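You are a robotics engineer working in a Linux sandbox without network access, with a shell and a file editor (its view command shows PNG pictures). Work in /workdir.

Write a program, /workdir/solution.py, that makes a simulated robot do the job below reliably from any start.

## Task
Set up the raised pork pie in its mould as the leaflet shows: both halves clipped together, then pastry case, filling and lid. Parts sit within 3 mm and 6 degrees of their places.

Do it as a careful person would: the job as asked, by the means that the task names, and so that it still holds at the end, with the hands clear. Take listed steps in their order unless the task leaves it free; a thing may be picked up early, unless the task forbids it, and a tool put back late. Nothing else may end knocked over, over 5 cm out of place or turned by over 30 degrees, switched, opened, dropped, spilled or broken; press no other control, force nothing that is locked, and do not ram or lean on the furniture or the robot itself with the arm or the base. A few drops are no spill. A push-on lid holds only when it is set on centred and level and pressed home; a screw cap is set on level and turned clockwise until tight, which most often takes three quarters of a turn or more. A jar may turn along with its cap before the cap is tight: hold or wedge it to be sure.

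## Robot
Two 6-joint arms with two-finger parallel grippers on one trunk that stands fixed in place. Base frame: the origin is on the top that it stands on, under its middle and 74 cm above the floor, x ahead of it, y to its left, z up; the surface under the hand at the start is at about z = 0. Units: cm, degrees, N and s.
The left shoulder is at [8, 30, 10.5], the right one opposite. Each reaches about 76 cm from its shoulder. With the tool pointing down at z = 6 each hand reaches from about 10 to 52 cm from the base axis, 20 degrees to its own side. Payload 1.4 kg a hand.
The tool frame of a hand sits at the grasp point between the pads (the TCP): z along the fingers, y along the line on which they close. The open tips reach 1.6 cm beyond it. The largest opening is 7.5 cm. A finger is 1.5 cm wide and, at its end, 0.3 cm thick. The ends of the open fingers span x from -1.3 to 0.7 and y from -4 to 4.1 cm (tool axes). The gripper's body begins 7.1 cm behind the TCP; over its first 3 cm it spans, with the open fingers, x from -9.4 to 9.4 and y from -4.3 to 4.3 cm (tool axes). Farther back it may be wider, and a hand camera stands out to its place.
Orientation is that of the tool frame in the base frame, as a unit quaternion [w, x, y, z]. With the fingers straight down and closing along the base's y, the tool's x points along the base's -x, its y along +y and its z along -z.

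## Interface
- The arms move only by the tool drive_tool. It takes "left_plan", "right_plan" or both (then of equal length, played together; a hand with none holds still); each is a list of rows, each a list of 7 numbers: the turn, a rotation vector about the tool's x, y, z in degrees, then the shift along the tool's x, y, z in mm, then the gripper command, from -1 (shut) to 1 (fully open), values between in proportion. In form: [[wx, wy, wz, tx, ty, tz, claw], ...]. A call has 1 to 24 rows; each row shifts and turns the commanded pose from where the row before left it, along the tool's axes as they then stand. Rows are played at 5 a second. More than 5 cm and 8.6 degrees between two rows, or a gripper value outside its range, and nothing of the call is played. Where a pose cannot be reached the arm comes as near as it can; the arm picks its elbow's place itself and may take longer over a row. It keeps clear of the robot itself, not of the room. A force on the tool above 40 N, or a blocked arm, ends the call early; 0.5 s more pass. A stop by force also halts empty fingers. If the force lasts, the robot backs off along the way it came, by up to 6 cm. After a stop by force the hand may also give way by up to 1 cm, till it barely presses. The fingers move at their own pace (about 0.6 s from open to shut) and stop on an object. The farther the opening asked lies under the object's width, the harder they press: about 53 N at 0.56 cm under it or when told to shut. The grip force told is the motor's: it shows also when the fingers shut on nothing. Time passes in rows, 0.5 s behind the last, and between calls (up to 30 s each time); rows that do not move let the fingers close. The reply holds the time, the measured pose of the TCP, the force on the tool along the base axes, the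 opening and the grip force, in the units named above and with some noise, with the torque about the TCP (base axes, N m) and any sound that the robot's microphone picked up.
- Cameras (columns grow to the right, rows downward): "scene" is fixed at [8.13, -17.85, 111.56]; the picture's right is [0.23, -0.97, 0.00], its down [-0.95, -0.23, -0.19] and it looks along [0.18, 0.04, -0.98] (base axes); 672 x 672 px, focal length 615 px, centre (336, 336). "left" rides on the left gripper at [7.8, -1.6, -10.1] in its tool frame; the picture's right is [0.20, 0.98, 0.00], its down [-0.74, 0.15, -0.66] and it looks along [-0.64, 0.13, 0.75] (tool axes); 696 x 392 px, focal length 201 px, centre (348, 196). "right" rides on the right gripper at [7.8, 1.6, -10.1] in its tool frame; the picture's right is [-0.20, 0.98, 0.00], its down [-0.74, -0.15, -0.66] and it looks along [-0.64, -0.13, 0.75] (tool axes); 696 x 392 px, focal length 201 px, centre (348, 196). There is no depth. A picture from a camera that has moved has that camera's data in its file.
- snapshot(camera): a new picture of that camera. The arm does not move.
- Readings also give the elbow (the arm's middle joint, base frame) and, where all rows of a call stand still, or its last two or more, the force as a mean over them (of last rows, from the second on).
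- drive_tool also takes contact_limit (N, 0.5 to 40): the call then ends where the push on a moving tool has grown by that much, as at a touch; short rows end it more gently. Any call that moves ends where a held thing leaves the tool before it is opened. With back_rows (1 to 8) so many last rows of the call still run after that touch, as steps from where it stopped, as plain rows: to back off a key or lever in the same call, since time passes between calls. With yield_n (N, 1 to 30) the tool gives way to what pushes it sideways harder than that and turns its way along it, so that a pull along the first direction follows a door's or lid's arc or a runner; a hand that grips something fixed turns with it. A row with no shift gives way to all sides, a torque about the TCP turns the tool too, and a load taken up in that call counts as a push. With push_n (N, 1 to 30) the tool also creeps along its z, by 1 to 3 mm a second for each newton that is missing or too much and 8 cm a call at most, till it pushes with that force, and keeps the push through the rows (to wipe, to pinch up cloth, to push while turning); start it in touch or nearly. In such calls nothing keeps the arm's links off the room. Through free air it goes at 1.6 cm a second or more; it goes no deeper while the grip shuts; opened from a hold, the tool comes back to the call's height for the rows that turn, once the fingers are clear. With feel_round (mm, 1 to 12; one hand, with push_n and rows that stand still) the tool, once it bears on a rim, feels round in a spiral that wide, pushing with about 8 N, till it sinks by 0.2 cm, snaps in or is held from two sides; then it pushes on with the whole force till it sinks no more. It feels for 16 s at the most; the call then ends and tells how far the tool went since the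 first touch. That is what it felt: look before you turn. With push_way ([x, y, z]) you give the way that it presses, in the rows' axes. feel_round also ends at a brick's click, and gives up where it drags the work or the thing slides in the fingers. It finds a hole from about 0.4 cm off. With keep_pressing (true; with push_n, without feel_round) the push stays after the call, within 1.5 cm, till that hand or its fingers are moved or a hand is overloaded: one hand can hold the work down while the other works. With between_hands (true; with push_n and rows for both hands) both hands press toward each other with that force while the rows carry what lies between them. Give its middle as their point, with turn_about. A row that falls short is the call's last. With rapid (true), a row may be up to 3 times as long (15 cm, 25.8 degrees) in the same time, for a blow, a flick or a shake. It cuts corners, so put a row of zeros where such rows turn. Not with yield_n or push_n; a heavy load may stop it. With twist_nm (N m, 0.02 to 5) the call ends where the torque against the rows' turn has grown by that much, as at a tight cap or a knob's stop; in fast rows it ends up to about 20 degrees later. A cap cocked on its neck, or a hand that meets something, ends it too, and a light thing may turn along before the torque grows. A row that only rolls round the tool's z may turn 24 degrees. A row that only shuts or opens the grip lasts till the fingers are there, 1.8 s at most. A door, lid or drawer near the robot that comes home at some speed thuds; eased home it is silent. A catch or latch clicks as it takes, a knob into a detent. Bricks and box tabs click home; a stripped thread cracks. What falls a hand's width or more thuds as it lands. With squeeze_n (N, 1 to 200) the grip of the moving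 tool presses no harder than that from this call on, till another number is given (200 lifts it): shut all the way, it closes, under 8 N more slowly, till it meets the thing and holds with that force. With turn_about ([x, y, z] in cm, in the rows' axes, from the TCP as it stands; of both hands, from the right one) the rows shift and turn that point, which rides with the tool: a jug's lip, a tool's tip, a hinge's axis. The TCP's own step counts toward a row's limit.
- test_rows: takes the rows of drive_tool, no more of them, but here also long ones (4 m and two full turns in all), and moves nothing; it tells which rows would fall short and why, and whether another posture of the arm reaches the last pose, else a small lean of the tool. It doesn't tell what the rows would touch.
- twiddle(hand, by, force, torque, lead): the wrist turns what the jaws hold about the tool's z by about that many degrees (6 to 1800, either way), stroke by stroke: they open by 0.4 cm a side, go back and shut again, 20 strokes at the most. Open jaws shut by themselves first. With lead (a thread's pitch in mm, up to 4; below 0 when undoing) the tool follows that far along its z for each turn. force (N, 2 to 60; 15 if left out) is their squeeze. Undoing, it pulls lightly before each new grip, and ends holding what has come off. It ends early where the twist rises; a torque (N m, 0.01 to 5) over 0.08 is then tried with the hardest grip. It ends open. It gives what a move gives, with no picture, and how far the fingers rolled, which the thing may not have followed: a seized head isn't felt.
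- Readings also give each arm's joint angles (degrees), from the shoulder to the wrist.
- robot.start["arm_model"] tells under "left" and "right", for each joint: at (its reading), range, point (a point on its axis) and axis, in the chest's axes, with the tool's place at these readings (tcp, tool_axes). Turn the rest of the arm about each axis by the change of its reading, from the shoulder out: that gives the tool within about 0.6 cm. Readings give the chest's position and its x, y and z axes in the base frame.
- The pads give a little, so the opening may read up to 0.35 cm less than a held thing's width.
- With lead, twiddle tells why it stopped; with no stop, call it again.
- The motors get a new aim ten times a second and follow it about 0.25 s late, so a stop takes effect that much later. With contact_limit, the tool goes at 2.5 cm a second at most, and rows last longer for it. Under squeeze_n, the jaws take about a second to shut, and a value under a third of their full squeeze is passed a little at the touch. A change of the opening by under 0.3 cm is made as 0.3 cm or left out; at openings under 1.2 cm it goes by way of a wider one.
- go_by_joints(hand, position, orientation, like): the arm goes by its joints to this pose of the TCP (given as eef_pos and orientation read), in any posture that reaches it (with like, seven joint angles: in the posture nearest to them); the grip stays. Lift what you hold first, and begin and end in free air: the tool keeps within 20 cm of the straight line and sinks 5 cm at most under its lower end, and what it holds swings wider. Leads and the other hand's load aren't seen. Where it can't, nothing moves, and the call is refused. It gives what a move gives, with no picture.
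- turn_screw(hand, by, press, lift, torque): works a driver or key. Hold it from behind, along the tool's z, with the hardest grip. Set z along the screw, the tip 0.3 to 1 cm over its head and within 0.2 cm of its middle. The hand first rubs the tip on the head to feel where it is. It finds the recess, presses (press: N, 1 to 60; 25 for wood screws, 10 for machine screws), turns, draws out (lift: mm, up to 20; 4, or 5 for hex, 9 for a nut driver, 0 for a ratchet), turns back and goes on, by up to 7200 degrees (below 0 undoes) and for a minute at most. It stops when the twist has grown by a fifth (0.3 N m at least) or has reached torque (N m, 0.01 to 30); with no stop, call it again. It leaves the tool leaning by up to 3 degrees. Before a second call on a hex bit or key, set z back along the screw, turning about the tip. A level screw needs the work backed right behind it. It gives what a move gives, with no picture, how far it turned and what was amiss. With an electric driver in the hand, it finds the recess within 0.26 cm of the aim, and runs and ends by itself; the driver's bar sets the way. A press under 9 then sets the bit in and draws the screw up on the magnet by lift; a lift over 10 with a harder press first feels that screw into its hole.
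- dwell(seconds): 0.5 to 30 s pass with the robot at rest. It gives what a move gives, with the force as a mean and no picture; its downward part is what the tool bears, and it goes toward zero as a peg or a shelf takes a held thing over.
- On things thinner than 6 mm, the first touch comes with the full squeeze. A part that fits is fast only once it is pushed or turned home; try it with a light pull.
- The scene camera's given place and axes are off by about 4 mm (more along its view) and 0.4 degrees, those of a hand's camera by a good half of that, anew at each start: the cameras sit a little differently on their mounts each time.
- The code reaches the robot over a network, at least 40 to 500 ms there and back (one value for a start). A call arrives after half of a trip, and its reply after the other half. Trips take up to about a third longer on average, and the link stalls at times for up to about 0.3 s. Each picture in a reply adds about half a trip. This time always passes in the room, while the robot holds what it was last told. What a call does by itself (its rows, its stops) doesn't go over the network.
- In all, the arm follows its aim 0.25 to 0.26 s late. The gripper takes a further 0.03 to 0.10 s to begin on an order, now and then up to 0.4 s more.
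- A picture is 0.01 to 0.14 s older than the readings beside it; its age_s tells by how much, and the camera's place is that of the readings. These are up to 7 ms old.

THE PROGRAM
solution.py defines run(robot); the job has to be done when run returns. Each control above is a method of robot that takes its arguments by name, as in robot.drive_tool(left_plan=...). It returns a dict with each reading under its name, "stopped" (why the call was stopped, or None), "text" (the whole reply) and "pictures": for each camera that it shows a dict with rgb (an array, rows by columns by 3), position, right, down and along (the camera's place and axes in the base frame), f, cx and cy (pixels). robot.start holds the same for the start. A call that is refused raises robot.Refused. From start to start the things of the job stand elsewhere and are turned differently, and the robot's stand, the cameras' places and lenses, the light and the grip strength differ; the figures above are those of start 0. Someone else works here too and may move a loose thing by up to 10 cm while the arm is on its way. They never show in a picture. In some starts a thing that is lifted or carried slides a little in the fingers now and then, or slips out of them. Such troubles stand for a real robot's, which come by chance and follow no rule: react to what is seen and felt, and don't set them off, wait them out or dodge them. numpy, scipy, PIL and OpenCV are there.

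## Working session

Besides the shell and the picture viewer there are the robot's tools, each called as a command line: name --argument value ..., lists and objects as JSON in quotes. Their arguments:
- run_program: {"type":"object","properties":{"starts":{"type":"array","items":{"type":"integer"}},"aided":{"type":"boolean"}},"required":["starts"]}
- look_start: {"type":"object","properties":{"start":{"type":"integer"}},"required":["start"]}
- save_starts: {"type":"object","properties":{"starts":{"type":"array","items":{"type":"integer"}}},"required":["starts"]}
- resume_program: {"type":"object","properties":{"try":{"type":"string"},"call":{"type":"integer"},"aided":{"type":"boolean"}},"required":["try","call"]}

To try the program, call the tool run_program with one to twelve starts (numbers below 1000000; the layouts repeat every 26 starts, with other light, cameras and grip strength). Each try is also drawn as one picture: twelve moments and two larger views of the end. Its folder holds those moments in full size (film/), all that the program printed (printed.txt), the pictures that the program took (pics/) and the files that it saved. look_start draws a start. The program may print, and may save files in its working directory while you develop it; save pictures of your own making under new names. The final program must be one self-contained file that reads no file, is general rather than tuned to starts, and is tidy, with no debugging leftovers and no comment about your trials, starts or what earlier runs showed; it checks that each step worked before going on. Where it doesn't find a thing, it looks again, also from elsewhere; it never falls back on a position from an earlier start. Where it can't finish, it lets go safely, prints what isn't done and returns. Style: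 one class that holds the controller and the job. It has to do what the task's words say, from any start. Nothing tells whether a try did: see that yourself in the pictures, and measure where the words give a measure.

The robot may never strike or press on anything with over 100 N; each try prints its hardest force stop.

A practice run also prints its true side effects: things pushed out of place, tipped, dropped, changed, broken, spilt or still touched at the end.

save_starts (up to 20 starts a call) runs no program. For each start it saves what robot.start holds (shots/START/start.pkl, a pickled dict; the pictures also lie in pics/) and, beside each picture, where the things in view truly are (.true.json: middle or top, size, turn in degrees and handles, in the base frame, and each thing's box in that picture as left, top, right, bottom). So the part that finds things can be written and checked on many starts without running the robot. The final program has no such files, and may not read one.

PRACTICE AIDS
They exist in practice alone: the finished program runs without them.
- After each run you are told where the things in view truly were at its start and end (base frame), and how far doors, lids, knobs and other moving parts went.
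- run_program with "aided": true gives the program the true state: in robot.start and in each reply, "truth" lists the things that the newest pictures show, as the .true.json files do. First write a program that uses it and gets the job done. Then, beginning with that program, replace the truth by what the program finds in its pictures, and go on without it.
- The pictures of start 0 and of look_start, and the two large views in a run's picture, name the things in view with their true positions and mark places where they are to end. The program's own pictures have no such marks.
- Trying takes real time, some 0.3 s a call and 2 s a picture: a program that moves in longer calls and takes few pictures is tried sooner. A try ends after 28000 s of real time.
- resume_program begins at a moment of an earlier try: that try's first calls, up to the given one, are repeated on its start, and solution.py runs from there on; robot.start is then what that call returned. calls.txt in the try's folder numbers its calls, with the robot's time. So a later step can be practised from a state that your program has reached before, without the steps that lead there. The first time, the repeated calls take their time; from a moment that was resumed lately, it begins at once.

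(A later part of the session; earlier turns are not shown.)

```bash
cd /workdir; cat src/d_see.py
```

```text
# ---------------------------------------------------------------- the job

PEGS = [shift(-13, -9.5, BOARD_TOP), shift(13, -9.5, BOARD_TOP)]  # on the board, as the clips stand
PLATE, BOSS, REST = 0.3, 0.4, 0.8  # heights of the base's plate, the boss on it and the lid's rest
LID_REST = shift(20, -0.5, BOARD_TOP + REST)
BOARD_POINTS = np.vstack([surface_points(solid(*pieces), spacing) for spacing, pieces in [
    (0.5, [block(x - 0.4, x + 0.4, -9.8, -9.2, 1.5, 3.5) for x in (-13, 13)]),
    (0.8, [[oval(3.6, 2.2, z, 12) + (20, -0.5, 0) for z in (1.5, 2.3)]]),
    (0.8, [block(-28, 28, y, y + 0.01, 1.49, 1.5) for y in (-14, 14)]),
    (0.8, [block(x, x + 0.01, -14, 14, 1.49, 1.5) for x in (-28, 28)])]])
POLE_POINTS, FOOT_POINTS, LINK_POINTS = (
    surface_points(mesh, 2.0) for mesh in (POLE, FOOT, solid(block(-5.5, 5.5, -5.5, 5.5, -5, 30))))
FOODS = (CASE, FILLING, LID)
PLACES = {HALF.name: shift(z=PLATE), CLIP.name: shift(x=6.15, z=PLATE),  # on the base, or opposite
          CASE.name: shift(z=PLATE + BOSS), FILLING.name: shift(z=PLATE + BOSS + 0.5),
          LID.name: shift(z=PLATE + BOSS + 5.6 - LID.mouth)}
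RESTING = (0.6, 0.6, 0.03, 0.4, 0.4, 8)  # spreads of a pose: cm along and degrees about x, y, z
CLOSE = (0.3, 0.3, 0.04, 1, 1, 4)
LOOSE = (0.3, 0.3, 0.3, 4, 4, 4)
ASKEW = (1, 1, 1, 12, 12, 12)
FLAT = (0.3, 0.3, 0.01, 0.05, 0.05, 3)
TURNING = (0.3, 0.3, 0.01, 0.05, 0.05, 10)
WIDE = (0.6, 0.6, 0.01, 0.05, 0.05, 5)
SNUG = (0.04, 0.04, 0.01, 0.05, 0.05, 0.5)
FIXED = np.full(6, 1e-3)
SURE, LIKELY = 0.3, 0.37  # ratings from which a thing counts as seen: where expected, and anywhere
NEAR, FAR, EXACT = (3, 2, 1.5, 1, 1, 1), (8, 6, 4, 3, 2, 1.5, 1, 1, 1), (1.5, 1, 1)  # edge searches, px


class Setback(Exception):
    """A step did not work; the job looks again and goes on from what it finds."""


class PieMaker:
    """Drives the two arms and does the job."""

    def __init__(self, robot):
        self.robot = robot
        self.gains = {camera: white_balance(picture['rgb'])
                      for camera, picture in robot.start['pictures'].items()}
        self.hands = [self.new_hand(side) for side in ('right', 'left')]
        self.board = None
        self.tried_grips = []  # on the part that is next
        self.mirages = []  # (kind, place) of what a closer look did not bear out
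        self.base = Record(kind=BASE, pose=None, placed=False)
        self.parts = [Record(kind=sort, pose=None, placed=False, tries=0, doubts=0, dropped=False,
                             put_in=False, left_at=None, fell=None)
                      for sort in (HALF, HALF, CLIP, CLIP, CASE, FILLING, LID)]

    def new_hand(self, side):
        """An arm's state. True joints = read + offset; read joints settle at aim + sag."""
        start = self.robot.start
        hand = Record(side=side, arm=arm_geometry(start, side), offset=np.zeros(6), sag=np.zeros(6),
                      usual_sag=np.zeros(6), opening=7.5, part=None, sunk=False, bumped=False,
                      mounts=[], sightings=[])
        self.take_readings(hand, start)
        hand.aim = hand.read.copy()
        camera = view_of(start['pictures'][side], self.gains[side])
        hand.mount = hand.given_mount = inv(hand.pose) @ camera.pose
        return hand

    def other(self, hand):
        return self.hands[hand is self.hands[0]]

    def take_readings(self, hand, reply):
        pose = frame(reply[hand.side + '_eef_pos'])
        pose[:3, :3] = Rotation.from_quat(np.roll(reply[hand.side + '_orientation'], -1)).as_matrix()
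        hand.read = joints_for(hand.arm, pose)
        hand.pose = tool_at(hand.arm, hand.read + hand.offset)
        hand.width = reply[hand.side + '_gripper_width']
        hand.force = np.array(reply[hand.side + '_force'])

    # ------------------------------------------------------------ seeing

    def snapshot(self, camera):
        return view_of(self.robot.snapshot(camera=camera)['pictures'][camera], self.gains[camera])

    def ground(self, points):
        """Height of the table, the board, the lid's rest or the base under each point."""
        heights = BOARD_TOP * (np.abs(apply(inv(self.board), points)[..., :2]) < (28, 14)).all(-1)
        heights += REST * (norm(apply(inv(self.board @ LID_REST), points)[..., :2] / (3.6, 2.2)) < 1)
        if self.base.pose is not None:
            on_base = apply(inv(self.base.pose), points)[..., :2]
            heights += PLATE * (np.abs(on_base) < (8, 4.5)).all(-1)
            heights += BOSS * (norm(on_base / (4.3, 2.9)) < 1)
        return heights

    def standing(self, leave_out=()):
        """The parts that are known and not in a hand."""
        return [part for part in [self.base] + self.parts if part.pose is not None
                and not any(part is other for other in [*leave_out, *(h.part for h in self.hands)])]

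    def robot_covers(self, looking=None):
        """Rough shapes of the arms and the camera's pole, for what they hide."""
        covers = [(POLE, np.eye(4))]
        for hand in self.hands:
            covers += self.arm_covers(hand, hand.read + hand.offset)[:3 if hand is looking else None]
        return covers

    def arm_covers(self, hand, joints):
        upper, fore, _, tool = links_at(hand.arm, joints)
        foot = frame(hand.arm.foot)
        return ([(FOOT_PLATE, foot), (FOOT, foot), (UPPER_ARM, upper), (FOREARM, fore)]
                + [(mesh, tool @ at) for mesh, at in self.hand_covers(hand)])

    @staticmethod
    def hand_covers(hand):
        return [(HAND_COVER, np.eye(4))] + [(cover, shift(y=side * (hand.width / 2 - 0.05)))
                                            for side, cover in FINGER_COVERS.items()]

    def focus(self, view, parts):
        """Lets all but these parts count as hiding what is behind them."""
        view.blockers = view.covers + [(part.kind.mesh, part.pose) for part in self.standing(parts)]
        view.mask = None

    def find_board(self, view):
        """The red board's pose from a picture, or None."""
        red = cv2.morphologyEx((is_red(view.image) > 0.9).astype(np.uint8), cv2.MORPH_OPEN,
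                               np.ones((7, 7)))
        count, labels, stats, _ = cv2.connectedComponentsWithStats(red)
        if count < 2:
            return None
        areas = stats[1:, cv2.CC_STAT_AREA]
        rows, columns = np.nonzero(np.isin(labels, 1 + np.flatnonzero(areas > 0.06 * areas.max())))
        rays = np.c_[(np.c_[columns, rows] - view.centre) / view.focal, np.ones(len(rows))]
        rays = rays @ view.pose[:3, :3].T
        points = view.pose[:3, 3] + rays * (BOARD_TOP - view.pose[2, 3]) / rays[:, 2:]
        centre, size, angle = cv2.minAreaRect(points[:, :2].astype(np.float32))
        angle = (angle + 90 * (size[0] < size[1])) % 180 - 180
        guesses = [frame((*centre, 0), (0, 0, angle + turn)) @ shift(x=x, y=y) for turn in (0, -4, 4)
                   for x in (0, max(size) / 2 - 28, 28 - max(size) / 2)
                   for y in (0, min(size) / 2 - 14, 14 - min(size) / 2)]
        bodies = [body(BOARD_ROUGH, guess, (3, 3, 1, 0.3, 0.3, 5)) for guess in guesses]
        for one in bodies:
            fit(view, [one], (8, 6, 4, 3, 2, 1.5))
        best = max(bodies, key=lambda one: one.support)
        return levelled(best.pose, 0) if best.support > 0.25 else None

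    def register(self, view, unsure):
        """Corrects the camera's pose by the board; gives the board's fit."""
        self.focus(view, [self.base] if self.base.pose is not None else [])
        reaches = np.maximum(2.5, unsure * np.array([16, 12, 9, 6, 4, 3]))
        fit(view, [body(BOARD_ROUGH, self.board, FIXED)], reaches, view.camera)
        board = body(BOARD, self.board, FIXED)
        fit(view, [board], (2, 1.5, 1), view.camera)
        return board

    def pin_down(self, view):
        """The board's long edges leave the camera free along them; the mould pins it down."""
        marks = [self.base] + [part for part in self.parts if part.placed]
        self.focus(view, marks)
        found, tries = view.pose, []
        for along in np.arange(-3, 3.1, 0.6):
            view.pose = view.camera.pose = frame(along * self.board[:3, 0]) @ found
            bodies = [body(part.kind.mesh, part.pose, SNUG) for part in marks]
            bodies.append(body(BOARD, self.board, FIXED))
            fit(view, bodies, (4, 2.5, 1.5, 1), view.camera)
            merit = sum((one.agreement - 0.25).sum() for one in bodies)
            tries.append((merit - 3 * apart(found, view.pose)[0] ** 2, view.pose))
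        view.pose = view.camera.pose = max(tries, key=lambda entry: entry[0])[1]

    def follow(self, view, parts, doubt, searches):
        """Fits parts along with the board and the camera, by the best of some edge searches."""
        self.focus(view, parts)
        start, tries = view.pose, []
        for reaches in searches:
            view.pose = view.camera.pose = start
            bodies = [body(part.kind.mesh, part.pose, doubt) for part in parts]
            bodies.append(body(BOARD, self.board, FIXED))
            fit(view, bodies, reaches, view.camera)
            tries.append((sum(one.support for one in bodies), view.pose, bodies))
        _, view.pose, bodies = max(tries, key=lambda entry: entry[0])
        view.camera.pose = view.pose
        for part, found in zip(parts, bodies):
            part.support, part.shown = found.support, found.shown
            if found.support > 0.25 and found.shown > 0.12:
                self.relocate(part, found.pose)

    def relocate(self, part, pose):
        """Notes a new pose of a thing. What is on the base goes with it."""
        if part is self.base and part.pose is not None:
            for other in self.standing([part]):
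                if other.placed or self.is_down(other):
                    other.pose = pose @ inv(part.pose) @ other.pose
        part.pose = pose

    def scene_view(self, anew=False):
        view = self.snapshot('scene')
        view.blockers = view.covers = self.robot_covers()
        if anew:
            board = self.find_board(view)
            if board is None:
                raise Setback('the board is not in sight')
            self.board = board
        view.camera = body(BOARD, view.pose, (0.7, 0.7, 0.7, 0.5, 0.5, 0.5), view.pose)
        self.register(view, 0.4)
        return view

    def at_rest(self, sort, pose):
        """Where a thing that is let down at this pose comes to rest."""
        if sort is BASE:
            return levelled(pose, BOARD_TOP)
        for turn in range(5):
            if is_flat(pose):
                pose = laid_flat(pose, apply(pose, sort.centre))
            points = apply(pose, sort.points)
            ground = self.ground(points)
            lifts = ground - points[:, 2]
            pose = shift(z=lifts.max()) @ pose
            if turn == 4 or (is_flat(pose) and np.ptp(ground) == 0):
                break
            centre = apply(pose, sort.centre)
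            planes = ConvexHull(np.c_[points[:, :2] - centre[:2], lifts][lifts > lifts.max() - 2],
                                qhull_options='QJ').equations
            planes = planes[planes[:, 2] > 0.8]
            normal = planes[np.argmin(-planes[:, 3] / planes[:, 2]), :3] if len(planes) else UP
            if normal[2] > 0.9999:
                break
            pose = swung(pose, centre, UP, normal)
        return pose @ sort.flips[-1] if pose[2, 2] < -0.5 else pose

    def resting_fit(self, view, sort, guesses):
        """The best fit of a resting thing near one of the guesses, also tipped over the edge."""
        poses = []
        for guess in guesses:
            centre = apply(guess, sort.centre)
            flat = laid_flat(guess, centre)
            place = apply(inv(self.board), centre)[:2]
            outward = self.board[:3, :2] @ (np.sign(place) * (np.abs(place) > (26.5, 12.5)))
            for start in (flat, guess, frame(outward) @ flat, frame(-outward) @ flat):
                pose = self.at_rest(sort, start)
                if all(np.dot(apart(pose, other), (2, 0.25)) > 1 for other in poses):
                    poses.append(pose)
        fits = sorted((rated_fit(view, sort, pose, RESTING, 0.7) for pose in poses),
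                      key=lambda found: -found.rating)
        poses = [self.at_rest(sort, found.pose) for found in fits[:3]]
        return max((rated_fit(view, sort, pose, FLAT if is_flat(pose) else CLOSE, 0.35)
                    for pose in poses), key=lambda found: found.rating)

    def search(self, view, part, centre, radius):
        """Looks for a part all round a point; gives its best fit, or None."""
        spots = apply(self.board, [(3.625 * x, 3.75 * y, 0) for x in range(-14, 15)
                                   for y in range(-8, 5)])
        spots = spots[(spots[:, 0] > 8) & (np.abs(spots - centre)[:, :2] < radius + 2).all(1)]
        spots[:, 2] = self.ground(spots)
        self.focus(view, [part])
        spots = spots[in_sight(view, spots + (0, 0, 3), view.covers)]
        if not len(spots):
            return None
        view.mask, best = unexplained(view, view.blockers, self.board), None
        for spacing in (3.6, 1.2):
            guesses = likely_poses(view, part.kind, spots, spacing, self.at_rest,
                                   8 if radius > 8 else 4)
            guesses = [pose for pose in guesses if not self.is_mirage(part.kind, pose)]
            if not guesses:
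                break
            found = self.resting_fit(view, part.kind, guesses)
            best = found if not best or found.rating > best.rating else best
            if best.rating > 0.55:
                break
            spots = np.vstack([apply(pose, part.kind.centre) + square_grid(1.2, 1.2)
                               for pose in guesses[:3 if radius > 8 else 1]])
            spots[:, 2] = self.ground(spots)
        return best

    def is_mirage(self, sort, pose):
        return any(other is sort and norm(apply(pose, sort.centre) - place) < 2.5
                   for other, place in self.mirages)

    def first_guess(self, part):
        """Where the board has a place for a part, else None."""
        if part.kind is CLIP:
            return self.board @ PEGS[part is self.parts[3]]
        if part.kind is LID:
            return self.board @ LID_REST
        return self.board @ shift(z=BOARD_TOP) if part.kind is BASE else None

    def take_stock(self, view):
        """Checks everything in a picture, and searches for what is missing."""
        loose = [part for part in [self.base] + self.to_do()[::-1]
                 if not self.is_down(part) and not any(part is hand.part for hand in self.hands)]
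        missing = []
        for part in loose:
            guess = part.pose if part.pose is not None else self.first_guess(part)
            self.focus(view, [part])
            found = guess is not None and rated_fit(view, part.kind, guess, RESTING, 0.4)
            if found and found.rating >= SURE:
                if part.pose is None or apart(part.pose, found.pose)[0] > 0.8:
                    self.relocate(part, found.pose)
            elif part.pose is None or found.shown > 0.7:
                missing.append(part)
                if part is not self.base:
                    part.pose = None
        for part in missing:
            found = self.search(view, part, self.board[:3, 3], 44)
            if found and found.rating >= LIKELY:
                self.relocate(part, found.pose)
        for part in self.parts:
            if part.placed and part.kind is not FILLING and part.doubts < 2:
                self.check_stay(view, part)

    def check_stay(self, view, part):
        """Has a placed part looked at again if it shows better somewhere else."""
        self.focus(view, [part])
        here = rated_fit(view, part.kind, part.pose, FLAT, 0.2)
        stray = self.search(view, part, part.pose[:3, 3], 14) if here.support < 0.55 else None
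        if (stray and stray.rating > max(0.4, 1.2 * here.support)
                and norm(apply(stray.pose - part.pose, part.kind.centre)) > 1):
            print(f'The {part.kind.name} seems to have left its place.')
            part.placed, part.doubts = False, part.doubts + 1

    def look(self, hand, *stages):
        """Takes a picture from a hand, and updates the hand and what it holds.

        Each stage, given as (parts, doubt, searches), then updates the poses of those parts.
        """
        view = self.snapshot(hand.side)
        view.pose = hand.pose @ hand.mount
        view.covers = self.robot_covers(looking=hand)
        if hand.part is None and hand.width > 5 and len(hand.mounts) < 5:
            self.calibrate_mount(hand, view)
        view.riders = [(mesh, inv(hand.mount) @ at) for mesh, at in self.hand_covers(hand)]
        if hand.part:
            self.check_hold(hand, view)
            view.riders.append((hand.mesh, inv(hand.mount) @ hand.hold))
        moved = np.abs(hand.read - hand.sightings[-1][0]).max() if hand.sightings else math.inf
        unsure = 0.25 + 0.75 * ramp(moved, 3, 40)
        view.camera = body(BOARD, view.pose, unsure * np.array([1, 1, 1, 3.5, 3.5, 3.5]),
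                           hand.pose @ shift(z=-13))
        support = self.register(view, unsure).support
        if unsure > 0.5 and self.base.pose is not None and norm((hand.pose - self.base.pose)[:2, 3]) < 11:
            self.pin_down(view)
        for parts, doubt, searches in stages:
            if parts:
                self.follow(view, parts, doubt, searches)
        self.locate(hand, view.pose @ inv(hand.mount))
        if support > SURE:
            error = (hand.pose - tool_at(hand.arm, hand.read))[:3, 3]
            hand.sightings.append((hand.read, hand.offset, error))
        return view

    @staticmethod
    def locate(hand, pose):
        """Notes where the tool truly is."""
        hand.pose, hand.offset = pose, joints_for(hand.arm, pose) - hand.read

    def watch_mould(self, hand, anew=False):
        """Looks from a hand at the base, and at the halves and the case if they are on it."""
        self.look(hand, ([self.base], WIDE, [NEAR, FAR]) if anew else ([self.base], FLAT, [NEAR]),
                  ([self.base] + self.placed(HALF) + self.placed(CASE), SNUG, [EXACT]))

    @staticmethod
    def on_its_own(part):
        """The stage of a look that follows one loose part."""
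        return [part], FLAT if is_flat(part.pose) else CLOSE, [NEAR, FAR]

    def calibrate_mount(self, hand, view):
        """Finds where the camera sits on the hand from the outlines of the open fingers."""
        view.pose = hand.given_mount
        fingers = [body(FINGERS[side], shift(y=side * hand.width / 2), FIXED)
                   for side in (1, -1)]
        view.blockers = [(HAND_COVER, shift(z=1.9))]
        fit(view, fingers, (4, 3, 2, 1.5, 1, 1),
            body(BOARD, view.pose, (0.15, 0.1, 0.3, 0.1, 0.1, 0.1), view.pose))
        if min(finger.support for finger in fingers) > 0.4:
            hand.mounts.append(view.pose[:3, 3])
            hand.mount = hand.given_mount.copy()
            hand.mount[:3, 3] = np.median(hand.mounts, axis=0)
        view.pose = hand.pose @ hand.mount

    def check_hold(self, hand, view):
        """Measures how the part sits in the fingers, where it may have twisted or slid down."""
        sort, pads = hand.part.kind, hand.pose @ shift(x=-0.5, z=0.8)
        view.blockers = [(part.kind.mesh, part.pose) for part in self.standing()]
        if sort.squeeze < 10:
            hand.mesh = squashed(sort.mesh, hand.grasp[1, :3], (hand.width + 0.08) / hand.grip.width)

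        def attempt(origin, drop=0.0, swing=0.0, roll=0.0, twist=(0, 0, 0)):
            slide = frame(-drop * self.way_out(hand.pose)) @ pads @ spin(y=swing) @ inv(pads)
            slide = turned_about(slide, pads[:3, 3], roll * self.way_out(hand.pose))
            held = body(hand.mesh, slide @ origin.guess, sort.play, pads,
                        start=pads @ spin(*twist) @ inv(pads) @ slide @ origin.pose)
            fit(view, [held], (2.5, 1.5, 1, 1))
            held.slip = origin.slip + abs(drop) + abs(swing) / 4 + abs(roll) / 8
            strain = rotvec(inv(pads) @ held.pose @ inv(held.guess) @ pads) / sort.play[3:]
            telling = 0.15 + ramp(np.abs(held.rates[:, 2]), 1, 6)
            held.merit = (telling @ (held.agreement - 0.2) * (0.93 if held.slip else 1)
                          - 0.8 * held.slip - 0.3 * strain @ strain)
            return held

        def best(origin, changes):
            return max([origin] + [attempt(origin, **change) for change in changes],
                       key=lambda held: held.merit)

        drops = [dict(drop=drop) for drop in (-0.3, 0.25, -0.6, 0.5, 0.75, 1, 1.25, 1.5, 1.8)]
        twists = [dict(twist=sign * turn) for turn in np.diag(sort.play[3:]) for sign in (1.3, -1.3)]
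        if sort in (CASE, FILLING):
            twists += [dict(roll=-5.5), dict(roll=5.5)]
        held = attempt(Record(guess=hand.pose @ hand.grasp, pose=hand.pose @ hand.hold, slip=0))
        held = best(held, twists if hand.sunk else twists + drops)
        if (hand.bumped or held.slip) and not hand.sunk and sort is not FILLING:
            held = best(held, [dict(swing=swing, drop=drop) for swing in (-12, -8, -4, 4, 8, 12)
                               for drop in (0, -0.3)])
        held = best(held, twists if hand.sunk else twists + drops[:2])
        hand.support = held.support
        if held.support > 0.2:
            hand.hold, hand.grasp = inv(hand.pose) @ held.pose, inv(hand.pose) @ held.guess

    def is_near_place(self, part, limits):
        return (part is not self.base and part.pose is not None and self.base.pose is not None
                and np.less(self.misfit(part), limits).all())

    def is_at_mould(self, part):
        return self.is_near_place(part, (6, 45) if part.kind in FOODS else (3, 25))

    def is_down(self, part):
        """Whether a part has gone into its place, even if it is a little off."""
        return self.is_near_place(part, (0.7, 10))

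    def seated_fit(self, view, part):
        """The best fit of a part that is in its place, where it is half hidden, or perched above."""
        sort, place = part.kind, self.place_near(part.kind, part.pose)

        def best(starts, doubt, reach):
            fits = [rated_fit(view, sort, start, doubt, reach) for start in starts]
            return max(fits, key=lambda found: found.support * found.tinted)

        starts = [place @ shift(x, y) for x, y in ((0, 0), (0.3, 0), (-0.3, 0), (0, 0.3), (0, -0.3))]
        down = best([levelled(part.pose, place[2, 3]), *starts], FLAT, 0.2)
        perched = best([part.pose] + [shift(z=up) @ down.pose for up in (0.7, 1.5, 2.5)], LOOSE, 0.4)
        found = perched if perched.support > max(1.3 * down.support, 0.42) else down
        found.rating = (found.support + sort.allowance) * found.tinted ** 2
        return found

    def askew_fit(self, view, part):
        """The best fit of a part that has fallen onto the mould and is caught on its rim."""
        sort, place = part.kind, self.place_near(part.kind, part.pose)
        middle = apply(place, sort.mesh.middle)
        starts = [frame(aside + up * UP) @ turned_about(place, middle, turn)
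                  for aside in square_grid(1.5, 1.5) for up in np.arange(1, sort.mouth + 1.1, 1.4)
                  for turn in square_grid(18, 18)]
        for doubt, reach, count in ((ASKEW, 0.9, 16), (ASKEW, 0.7, 5), (LOOSE, 0.4, 1)):
            fits = sorted((rated_fit(view, sort, start, doubt, reach) for start in starts),
                          key=lambda found: -found.rating)
            starts = [found.pose for found in fits[:count]]
        return fits[0]

    def facing_fit(self, view, part, pose):
        """The best fit of a clip, whose outline is much the same however it is turned."""
        known = self.first_guess(part) if part.left_at is None else part.left_at

        def merit(found):
            gap, angle = apart(known, found.pose)
            return found.support + clip_looks(view, found.pose) + 0.15 * (gap < 1 and angle < 15)

        if tilt(pose) < 45:
            turn = heading(known) - heading(pose)
            poses = [pose @ spin(z=turn + yaw) for yaw in range(0, 360, 20)]
        else:
            poses = [pose @ end @ spin(z=roll) for end in (np.eye(4), shift(z=5.6) @ spin(y=180))
                     for roll in range(0, 360, 90)]
            poses = [shift(z=apply(pose, CLIP.mesh.corners)[:, 2].min()
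                           - apply(other, CLIP.mesh.corners)[:, 2].min()) @ other for other in poses]
        return max((rated_fit(view, CLIP, other, TURNING, 0.3) for other in poses), key=merit)

    def inspect(self, hand, part):
        """Finds a part in a close picture, also if it has been moved or has fallen."""
        sort = part.kind
        at_mould = self.is_at_mould(part) and (part.put_in or sort is not HALF)
        view = self.look(hand, ([self.base] if at_mould else [], FLAT, [NEAR, FAR]))
        self.focus(view, [part])
        found = first = (self.seated_fit(view, part) if at_mould
                         else self.resting_fit(view, sort, [part.pose]))
        searches = [(0.5, lambda: self.search(view, part, part.pose[:3, 3], 3)),
                    (0.4, lambda: rated_fit(view, sort, part.pose, LOOSE, 0.6)),
                    (0.5, lambda: at_mould and sort in FOODS and self.askew_fit(view, part)),
                    (0.4, lambda: self.search(view, part, part.pose[:3, 3], 12))]
        for enough, search in searches:
            other = found.rating < enough and search()
            if other and other.rating > 1.15 * found.rating:
                found = other
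        if found.rating < SURE:
            self.give_up_on(part, 'is not where it was')
        part.pose = found.pose
        if found is not first or not at_mould:
            if sort is CLIP:
                part.pose = self.facing_fit(view, part, part.pose).pose
            self.follow(view, *self.on_its_own(part))
            self.locate(hand, view.pose @ inv(hand.mount))
        return view

    def give_up_on(self, part, reason):
        """Drops what was taken for a part, so that the next search looks elsewhere first."""
        self.mirages.append((part.kind, apply(part.pose, part.kind.centre)))
        part.pose = None
        raise Setback(f'the {part.kind.name} {reason}')
```

```bash
cd /workdir; cat src/e_move.py src/f_plan.py
```

```text
    # ------------------------------------------------------------ moving

    def play(self, hand, aims, **options):
        """Drives a hand through joint aims, a row for each."""
        aims, claw = np.clip(aims, JOINT_LOW + 1, JOINT_HIGH - 1), hand.opening / 3.75 - 1
        poses = [tool_at(hand.arm, aim) for aim in [hand.aim, *aims]]
        steps = [inv(before) @ after for before, after in zip(poses, poses[1:])]
        rows = [[*rotvec(step).tolist(), *(10 * step[:3, 3]).tolist(), claw] for step in steps]
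        for first in range(0, len(rows), 24):
            try:
                reply = self.robot.drive_tool(**{hand.side + '_plan': rows[first:first + 24]},
                                              **options)
            except self.robot.Refused as refusal:
                raise Setback(f'a move was refused: {refusal}') from None
            hand.aim = aims[min(first + 24, len(aims)) - 1]
            for each in self.hands:
                self.take_readings(each, reply)
            stop = reply['stopped'] or ''
            if stop:
                hand.aim = hand.read - hand.sag
            if hand.part and ('left the tool' in stop or hand.width < 0.5 * hand.grip.width):
                lost = self.leave_hand(hand)
                lost.pose, lost.dropped = None, True
                raise Setback(f'the {lost.kind.name} has slipped out')
            if 'left the tool' in stop:
                self.play(hand, aims[norm(aims - hand.aim).argmin():], **options)
                return
            if stop:
                raise Setback(f'a move was stopped: {stop}')

    @staticmethod
    def leave_hand(hand):
        """Notes that the held part has left the fingers here, and gives it."""
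        part, hand.part = hand.part, None
        part.pose = part.left_at = hand.pose @ hand.hold
        part.fell = None
        return part

    def arrive(self, hand, aims, target, way, free):
        """Plays aims that bring joints to a target; in free air, notes how far off they stop."""
        steps, last = [], hand.aim
        for aim in aims + [aims[-1], aims[-1], aims[-1] - 0.5 * way * FRICTION]:
            distance, angle = apart(tool_at(hand.arm, last), tool_at(hand.arm, aim))
            steps += list(np.linspace(last, aim, 2 + int(max(distance / 4.4, angle / 7.6)))[1:])
            last = aim
        self.play(hand, steps)
        if free:
            telling = (np.abs(way) > 0.95) & (aims[-1] > JOINT_LOW + 1) & (aims[-1] < JOINT_HIGH - 1)
            sag = hand.sag + 0.7 * telling * (hand.read - target)
            hand.sag = np.clip(sag, hand.usual_sag - 0.7, hand.usual_sag + 0.7)

    def glide(self, hand, *goals, pace=2.5, free=True, offset=None):
        """Moves the tool through poses at about `pace` cm a row, leading each joint's friction.

        On the way, the offset of the hand's readings goes over into the one that is given.
        """
        targets, leads, start = [], [], hand.pose
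        for goal in goals:
            turn = joints_for(hand.arm, goal) - joints_for(hand.arm, start)
            distance, angle = apart(start, goal)
            shares = eased(max(distance, max(angle, *np.abs(turn)) / 1.9), pace,
                           1.15 if pace < 1.5 else 1.6)
            way = np.tanh(turn / 0.4)
            targets += [joints_for(hand.arm, pose)
                        for pose in poses_between(hand.arm, start, goal, shares)]
            leads += [way * FRICTION] * len(shares)
            start = goal
        offset = hand.offset if offset is None else offset
        targets = targets - np.linspace(hand.offset, offset, len(targets))
        self.arrive(hand, list(targets - hand.sag + leads), targets[-1], way, free)
        self.locate(hand, tool_at(hand.arm, hand.read + offset))

    @staticmethod
    def key_points(hand, pose):
        """Where it matters with the tool at this pose: the held part's foot, or the fingertips."""
        if not hand.part:
            return apply(pose, [(1.5, 0, 1), (-2.5, 0, 1), (0, 2, 1), (0, -2, 1), (0, 0, -5)])
        long, wide, _ = hand.part.kind.mesh.size / 2
        points = [(long, 0, 0), (-long, 0, 0), (0, wide, 0), (0, -wide, 0), (0, 0, 6)]
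        return apply(pose @ hand.hold, hand.part.kind.mesh.middle * (1, 1, 0) + points)

    def misses(self, hand, pose, goal, tolerance):
        """Errors of the key points, in tolerances; these are given as (level, height)."""
        errors = self.key_points(hand, goal) - self.key_points(hand, pose)
        return errors * np.outer((1, 1, 1, 1, 0.3), 1 / np.array(tolerance)[[0, 0, 1]])

    def joint_effects(self, hand, pose, tolerance=(1, 1)):
        """What a degree of each joint does to the key points, in tolerances."""
        joints = joints_for(hand.arm, pose)
        return 10 * np.stack([self.misses(hand, pose, tool_at(hand.arm, joints + 0.1 * one), tolerance)
                              for one in np.eye(6)], axis=-1)

    def best_turn(self, hand, goal, tolerance, choices):
        """The turn of the first choice of joints that comes close to the goal, else of the last."""
        misses = self.misses(hand, hand.pose, goal, tolerance).ravel()
        effects = self.joint_effects(hand, hand.pose, tolerance).reshape(-1, 6)
        for joints in map(list, choices):
            turn = np.zeros(6)
            turn[joints] = np.linalg.lstsq(effects[:, joints], misses, rcond=None)[0]
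            if norm((misses - effects @ turn).reshape(-1, 3)).max() < 0.6:
                break
        return turn

    def nudge(self, hand, turn, away=UP, free=True, run_up=RUN_UP):
        """Turns some joints a little. Each comes in from the side that lies `away` from harm.

        With no such side, they turn straight from where they are.
        """
        clearing = -turn if away is None else away @ self.joint_effects(hand, hand.pose)[:4].mean(0)
        way = np.where(clearing > 0.03, -1, 1) * (np.abs(turn) > 0.08)
        back = np.minimum(turn * way, 0) - RUN_UP - FRICTION
        start = np.where((way != 0) & (turn * way < run_up), hand.read + way * back - hand.sag,
                         hand.aim)
        end = start + way * (np.maximum(way * (hand.read + turn - hand.sag - start), 0) + FRICTION)
        aims = [*np.linspace(hand.aim, start, 3)[1:],
                *np.linspace(start, end, 3 + int(np.abs(end - start).max() / 0.6))]
        self.arrive(hand, aims, hand.read + turn, way, free)

    def settle(self, hand, goal, tolerance, away=UP):
        """Brings the tool to a near pose by the readings, with as few joints as will do."""
        choices = sorted((joints for size in range(1, 7)
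                          for joints in itertools.combinations(range(6), size)),
                         key=lambda joints: sum((3, 2, 2.5, 1, 1, 0.5)[i] for i in joints))
        for _ in range(3):
            if norm(self.misses(hand, hand.pose, goal, tolerance)).max() < 1:
                return
            self.nudge(hand, self.best_turn(hand, goal, tolerance, choices), away)

    def short_of(self, hand, goal, step, joints):
        """The pose from which these joints alone shift the key points by `step` to the goal."""
        turn = np.zeros(6)
        effects = self.joint_effects(hand, goal)[:4].mean(0)
        turn[joints] = np.linalg.lstsq(effects[:, joints], step, rcond=0.1)[0]
        return tool_at(hand.arm, joints_for(hand.arm, goal) - turn)

    def dip(self, hand, depth, run_up=RUN_UP):
        """Lowers the tool by the shoulder alone, which keeps it from straying sideways."""
        turn = self.best_turn(hand, shift(z=-depth) @ hand.pose, (1, 0.02), [SHOULDER])
        self.nudge(hand, turn, free=False, run_up=run_up)

    def set_fingers(self, hand, opening, rows=2, **options):
        hand.opening = min(opening, 7.5)
        self.play(hand, [hand.aim] * rows, **options)

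    # ------------------------------------------------------------ keeping clear

    def obstacles(self, hand, leave_out=()):
        """Points on everything that this hand has to keep clear of."""
        clouds = [apply(part.pose, part.kind.points) for part in self.standing(leave_out)]
        clouds += [apply(self.board, BOARD_POINTS), POLE_POINTS]
        other = self.other(hand)
        *links, tool = links_at(other.arm, other.read + other.offset)
        clouds += [apply(link, LINK_POINTS) for link in links[:2]] + [other.arm.foot + FOOT_POINTS]
        clouds.append(apply(tool @ shift(x=-1, z=-26), LINK_POINTS * (1.8, 1, 1)))
        return np.vstack(clouds)

    def clearance(self, hand, tool, opening, obstacles):
        """The least gap between the hand and the obstacles, the top and the leaflet behind."""
        low, high = hand_boxes(opening)
        corners = apply(tool, np.vstack([np.where(pick, low, high)
                                         for pick in itertools.product((0, 1), repeat=3)]))
        along, behind, height = apply(inv(self.board), corners).T
        to_leaflet = (17.2 + 0.36 * height - behind)[np.abs(along) < 28].min(initial=3)
        elbow = links_at(hand.arm, joints_for(hand.arm, tool))[1][:3, 3]
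        return min(box_gap(low, high, apply(inv(tool), obstacles)), to_leaflet,
                   (height - self.ground(corners)).min(), norm(elbow[:2]) - 9,
                   -1 if meets_itself(hand.arm, tool) else 3)

    def load_clearance(self, mesh, pose, obstacles):
        """The least gap between a carried part and the obstacles or the top."""
        corners = apply(pose, mesh.corners)
        low, high = mesh.corners.min(0, keepdims=True), mesh.corners.max(0, keepdims=True)
        return min(box_gap(low, high, apply(inv(pose), obstacles)),
                   (corners[:, 2] - self.ground(corners)).min())

    def travel(self, hand, goal):
        """Goes to a pose over the lowest way that is clear."""
        obstacles, arm = self.obstacles(hand), hand.arm

        def raised(pose, height, radius=None):
            pose = shift(z=max(0, height - pose[2, 3])) @ pose
            away = unit((pose[:3, 3] - arm.foot)[:2])
            if radius:
                pose[:2, 3] = arm.foot[:2] + radius * away
            for _ in range(8):
                if meets_itself(arm, pose):
                    pose[:2, 3] += away
            return within_reach(arm, pose)

        def room_along(way):
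            least = math.inf
            for start, end in zip(way, way[1:]):
                shares = np.linspace(0, 1, 3 + int(np.dot(apart(start, end), (0.5, 0.12))))
                for pose in poses_between(arm, start, end, shares):
                    least = min(least, 1.3 + 0.2 * slack(arm, pose),
                                self.clearance(hand, pose, max(hand.width, hand.opening), obstacles))
                    if hand.part:
                        least = min(least, self.load_clearance(hand.mesh, pose @ hand.hold, obstacles))
                    if least < 0.3:
                        return least
            return least

        lowest, best, most = min(hand.pose[2, 3], goal[2, 3]) if hand.part else 12.5, None, 0.3
        for height, radius in itertools.product(np.arange(min(lowest, 25), 26, 1.5), (None, 27)):
            way = [raised(hand.pose, height), raised(goal, height)]
            if radius:
                way[1:1] = raised(hand.pose, height, radius), raised(goal, height, radius)
            room = room_along(way)
            if room > most:
                best, most = [hand.pose, *way, goal], room
            if room > 1.2:
                break
        if best is None:
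            raise Setback('there is no clear way')
        stops = [end for start, end in zip(best, best[1:]) if sum(apart(start, end)) > 0.1]
        if stops:
            self.sweep(hand, stops)

    def sweep(self, hand, stops):
        self.glide(hand, *stops, pace=2 if hand.part else 3.5,
                   offset=self.expected_offset(hand, stops[-1]))
        hand.usual_sag = hand.sag

    @staticmethod
    def expected_offset(hand, goal):
        """How the readings will be off at a far pose, by how they were off in like postures."""
        if not hand.sightings:
            return hand.offset
        read = joints_for(hand.arm, goal) - hand.offset
        reads, offsets, errors = map(np.array, zip(*hand.sightings))
        weights = (8 + norm((reads - read) * (1, 1, 1, 0.5, 0.5, 0.3))) ** -4
        pose = tool_at(hand.arm, read + np.average(offsets, 0, weights))
        shifted = tool_at(hand.arm, read)[:3, 3] + np.average(errors, 0, weights)
        pose[:3, 3] = (pose[:3, 3] + shifted) / 2
        return joints_for(hand.arm, pose) - read

    @staticmethod
    def beside_foot(hand, bearing):
        """A pose high over the top, swung outward from straight ahead by the bearing."""
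        turn = (0, 0, bearing * np.sign(hand.arm.foot[1]))
        return frame(hand.arm.foot, turn) @ shift(x=27, z=6) @ POINTING_DOWN

    def choose_berth(self, hand, view):
        """Finds where a parked arm hides least of the top from the scene camera."""
        spots = apply(self.board, [(x, y, 2) for x in range(-36, 37, 3) for y in range(-21, 22, 3)])

        def merit(bearing):
            covers = self.arm_covers(hand, joints_for(hand.arm, self.beside_foot(hand, bearing)))
            return in_sight(view, spots, covers).sum() - 0.01 * bearing

        hand.berth = self.beside_foot(hand, max((100, 115, 130), key=merit))

    def park(self, hand):
        if apart(hand.pose, hand.berth)[0] > 5:
            self.travel(hand, hand.berth)

    # ------------------------------------------------------------ planning

    def placed(self, sort):
        return [part for part in self.parts if part.kind is sort and part.placed]

    def middle_of(self, poses):
        """The mean place and heading of things that lie in line with the base, at its foot."""
        poses = [inv(self.base.pose) @ pose for pose in poses]
        turn = np.mean([(heading(pose) + 90) % 180 - 90 for pose in poses])
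        return self.base.pose @ frame(np.mean(poses, axis=0)[:3, 3] * (1, 1, 0), (0, 0, turn))

    def seats(self, part):
        """The poses at which a part goes in, given how the parts before it stand."""
        sort = part.kind
        guides = self.placed(HALF) if sort in (CLIP, CASE) else [self.base] + (
            self.placed(HALF) * 2 if sort is HALF else self.placed(CASE))
        middle = self.middle_of([guide.pose for guide in guides or [self.base]])
        seats = [middle @ spin(z=turn) @ PLACES[sort.name] for turn in (0, 180)]
        rivals = [other for other in self.standing([part])
                  if other.kind is sort and self.is_at_mould(other)]
        return [seat for seat in seats if all(apart(seat, other.pose)[1] > 90 for other in rivals)]

    def place_near(self, sort, pose):
        """The leaflet's place for a thing that is near it."""
        return min((self.base.pose @ spin(z=turn) @ PLACES[sort.name] for turn in (0, 180)),
                   key=lambda place: apart(place, pose)[1])

    def misfit(self, part):
        """How far a part's middle is from its place, and how far it is turned."""
        middle = frame(part.kind.mesh.middle)
        return apart(self.place_near(part.kind, part.pose) @ middle, part.pose @ middle)

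    @staticmethod
    def strain(hand, poses, margin):
        """A cost for working near the joints' limits; infinite within the margin of one."""
        least = math.inf
        for pose in poses:
            least = min(least, slack(hand.arm, pose))
            if least < margin:
                return math.inf
        return 25 / (least + 1)

    def seat_strain(self, hand, sort, hold, seat, margin=5):
        heights = (sort.mouth + 0.8, sort.drop)
        return self.strain(hand, (shift(z=up) @ seat @ inv(hold) for up in heights), margin)

    @staticmethod
    def way_out(tool):
        """The steepest way up along the faces of the fingers."""
        return unit(UP - tool[2, 1] * tool[:3, 1])

    def backed_off(self, tool, distance):
        return frame(distance * self.way_out(tool)) @ tool

    @staticmethod
    def drawn_back(tool):
        """A tool that lies on its side, drawn level off what it has held."""
        return frame(-4 * unit(tool[:3, 2] * (1, 1, 0))) @ tool

    def takes(self, pose, grips, margin=5, rolls=(0, -7, 7, -14, 14)):
        """The reachable ways to take hold of a part at this pose, the best first."""
        takes = []
        for hand, grip in itertools.product(self.hands, grips):
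            for roll in rolls:
                on_part = grip.pose @ frame((0, 0, 1), (roll, 0, 0)) @ shift(z=-1)
                tool = pose @ on_part
                if tool[2, 2] > -0.4:
                    break
                cost = self.strain(hand, (tool, self.backed_off(tool, 2.5)), margin)
                if cost < math.inf:
                    cost += grip.cost + (roll / 3) ** 2 + sum(grip is one for one in self.tried_grips)
                    takes.append(Record(hand=hand, grip=grip, on_part=on_part, cost=cost))
                    break
        return sorted(takes, key=lambda take: take.cost)

    def has_room(self, hand, tool, opening, obstacles, gap=0.3):
        return all(self.clearance(hand, self.backed_off(tool, up), opening, obstacles) > gap
                   for up in (0, 2.5))

    def ways_to_seat(self, part, pose, margin=5, **choice):
        """The takes from which the part can go straight to a seat, the best first."""
        sort, seats, ways = part.kind, self.seats(part), []
        for take in self.takes(pose, sort.grips, margin, **choice):
            for seat in seats:
                hold = inv(take.grip.pose)
                cost = take.cost + self.seat_strain(take.hand, sort, hold, seat, margin)
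                if cost < math.inf:
                    ways.append(Record(**{**vars(take), 'cost': cost, 'seat': seat}))
        return sorted(ways, key=lambda way: way.cost)

    def free_spots(self, part, obstacles):
        """Places on the board where the part can stand for a while, the roomiest first."""
        spots = apply(self.board, [(x, y, BOARD_TOP) for x in range(-24, 25, 3)
                                   for y in range(-12, 13, 3)])
        upright = obstacles[(obstacles[:, 2] > BOARD_TOP + 0.2) & (obstacles[:, 2] < 12), :2]
        room = np.array([norm(upright - spot[:2]).min() for spot in spots])
        return [spots[i] for i in np.argsort(-room) if room[i] > part.kind.mesh.size[1] / 2 + 1.5]

    def stopovers(self, part, hand, grip, hold):
        """Poses to stand a held part at, each with the pose to let it go at."""
        sort, obstacles = part.kind, self.obstacles(hand, [part])
        upright = obstacles[obstacles[:, 2] > BOARD_TOP + 0.2]
        low, high = sort.mesh.corners.min(0, keepdims=True), sort.mesh.corners.max(0, keepdims=True)
        by_its_ends = abs(hold[1, 2]) > 0.8
        lean = -math.copysign(sort.topple, hold[2, 1]) if by_its_ends else 0
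        extra, gap = (0.7, 0.1) if by_its_ends else (2, 0.4 if grip.rest is None else 0.1)
        stance = (np.eye(4) if grip.rest is None else grip.rest) @ frame(-sort.mesh.middle)
        stance[2, 3] -= apply(stance, sort.mesh.corners)[:, 2].min()
        for spot, yaw in itertools.product(self.free_spots(part, obstacles), range(0, 360, 20)):
            rest = frame(spot, (0, 0, yaw)) @ stance
            release = rest @ spin(x=lean)
            release[2, 3] += spot[2] + 0.2 * by_its_ends - apply(release, sort.mesh.corners)[:, 2].min()
            tool = release @ inv(hold)
            leaving = shift(z=2) @ (self.drawn_back(tool) if by_its_ends else tool)
            if (self.strain(hand, (tool, shift(z=2) @ tool), 7) < math.inf
                    and slack(hand.arm, leaving) > 2
                    and self.on_level_ground(sort, rest, 0.8 if sort is HALF else 1.8)
                    and box_gap(low, high, apply(inv(rest), upright)) > 1.5
                    and self.has_room(hand, tool, grip.width + extra, obstacles, gap)):
                yield rest, release

    def on_level_ground(self, sort, pose, margin):
        spokes = sort.mesh.corners - sort.mesh.middle
        points = sort.mesh.corners + margin * unit(spokes * (1, 1, 0))
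        return np.ptp(self.ground(apply(pose, points))) == 0

    def is_roomy(self, take, pose, obstacles, gap=0.3):
        return self.has_room(take.hand, pose @ take.on_part, take.grip.opening,
                             obstacles[take.hand.side], gap)

    def straight_way(self, part, pose, obstacles, **choice):
        """The best take from which a part at this pose can go straight to a seat, or None."""
        sort = part.kind
        for way in self.ways_to_seat(part, pose, **choice):
            tool = shift(z=sort.drop) @ way.seat @ way.grip.pose
            if self.is_roomy(way, pose, obstacles) and self.clearance(
                    way.hand, tool, way.grip.width + 0.8, obstacles[way.hand.side]) > 0.05:
                return way
        return None

    def good_stopover(self, part, hand, grip, hold):
        """A pose to let the held part go at, from which it can be taken to its seat; or None."""
        obstacles = {each.side: self.obstacles(each, [part]) for each in self.hands}
        for rest, release in self.stopovers(part, hand, grip, hold):
            if (self.straight_way(part, rest, obstacles, margin=8, rolls=(0,)) if grip.rest is None
                    else any(self.is_roomy(take, rest, obstacles, 0.1)
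                             for take in self.takes(rest, part.kind.lying_grips, 12, (0,)))):
                return release
        return None

    def tell_ends_apart(self, part):
        """Takes a lying part to have fallen away from where it stood, or else off the board."""
        centre = apply(part.pose, part.kind.centre)
        if part.fell is None and part.left_at is not None:
            part.fell = unit(centre - apply(part.left_at, part.kind.mesh.middle * (1, 1, 0)))
        elif part.fell is None:
            place = apply(inv(self.board), centre)[:2]
            axis = np.argmax(np.abs(place) - (28, 14))
            part.fell = self.board[:3, axis] * np.sign(place[axis])
        poses = [part.pose @ twin @ flip for twin in part.kind.twins for flip in part.kind.flips]
        part.pose = max(poses, key=lambda pose: pose[:3, 2] @ part.fell + 2 * pose[2, 1])
        part.fell = part.pose[:3, 2]

    def stands_plainly(self, part):
        """Whether it is sure how a part stands. The filling's outline tells little of its tilt."""
        return part.kind is not FILLING or (is_flat(part.pose)
                                            and self.on_level_ground(FILLING, part.pose, 0.8))

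    def truing_take(self, part, obstacles):
        """The take at a part's place whose fingers best push it there as they shut; or None."""
        place = self.place_near(part.kind, part.pose)
        error = apply(part.pose - place, part.kind.centre)
        takes = [take for take in self.takes(place, part.kind.grips, rolls=(0,))
                 if self.is_roomy(take, place, obstacles, 0.1)]

        def cost(take):
            askew = norm(np.cross(error, (place @ take.on_part)[:3, 1]))
            return take.cost + 30 * askew + 0.15 * apart(take.hand.pose, place)[0]

        return min(takes, default=None, key=cost)

    def choose_take(self, part):
        """How to take a part: for its seat if that can be, else for a stopover; or None."""
        sort = part.kind
        obstacles = {hand.side: self.obstacles(hand, [part]) for hand in self.hands}
        if self.is_down(part):
            return self.truing_take(part, obstacles)
        if tilt(part.pose) > 55:
            self.tell_ends_apart(part)
            grips = sort.lying_grips + sort.turning_grips
        else:
            way = self.stands_plainly(part) and self.straight_way(part, part.pose, obstacles)
            if way:
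                return way
            grips = sort.grips + sort.spare_grips
        for margin, gap in ((5, 0.2), (2, 0.05)):
            for take in self.takes(part.pose, grips, margin):
                if self.is_roomy(take, part.pose, obstacles, gap) and self.good_stopover(
                        part, take.hand, take.grip, inv(take.grip.pose)) is not None:
                    take.seat = None
                    return take
        return None

    def lookout(self, part, take):
        """The hand to look at a part with, and its pose: over the take, if there is one."""
        if take:
            hand, pose = take.hand, self.backed_off(part.pose @ take.on_part, 6)
        else:
            centre = apply(part.pose, part.kind.centre)
            hand = min(self.hands, key=lambda hand: norm(centre - hand.arm.foot))
            x, y, _ = centre - hand.arm.foot
            pose = (frame(hand.arm.foot, (0, 0, math.degrees(math.atan2(y, x))))
                    @ shift(x=np.clip(math.hypot(x, y), 20, 52), z=2) @ POINTING_DOWN)
        return hand, within_reach(hand.arm, pose)
```

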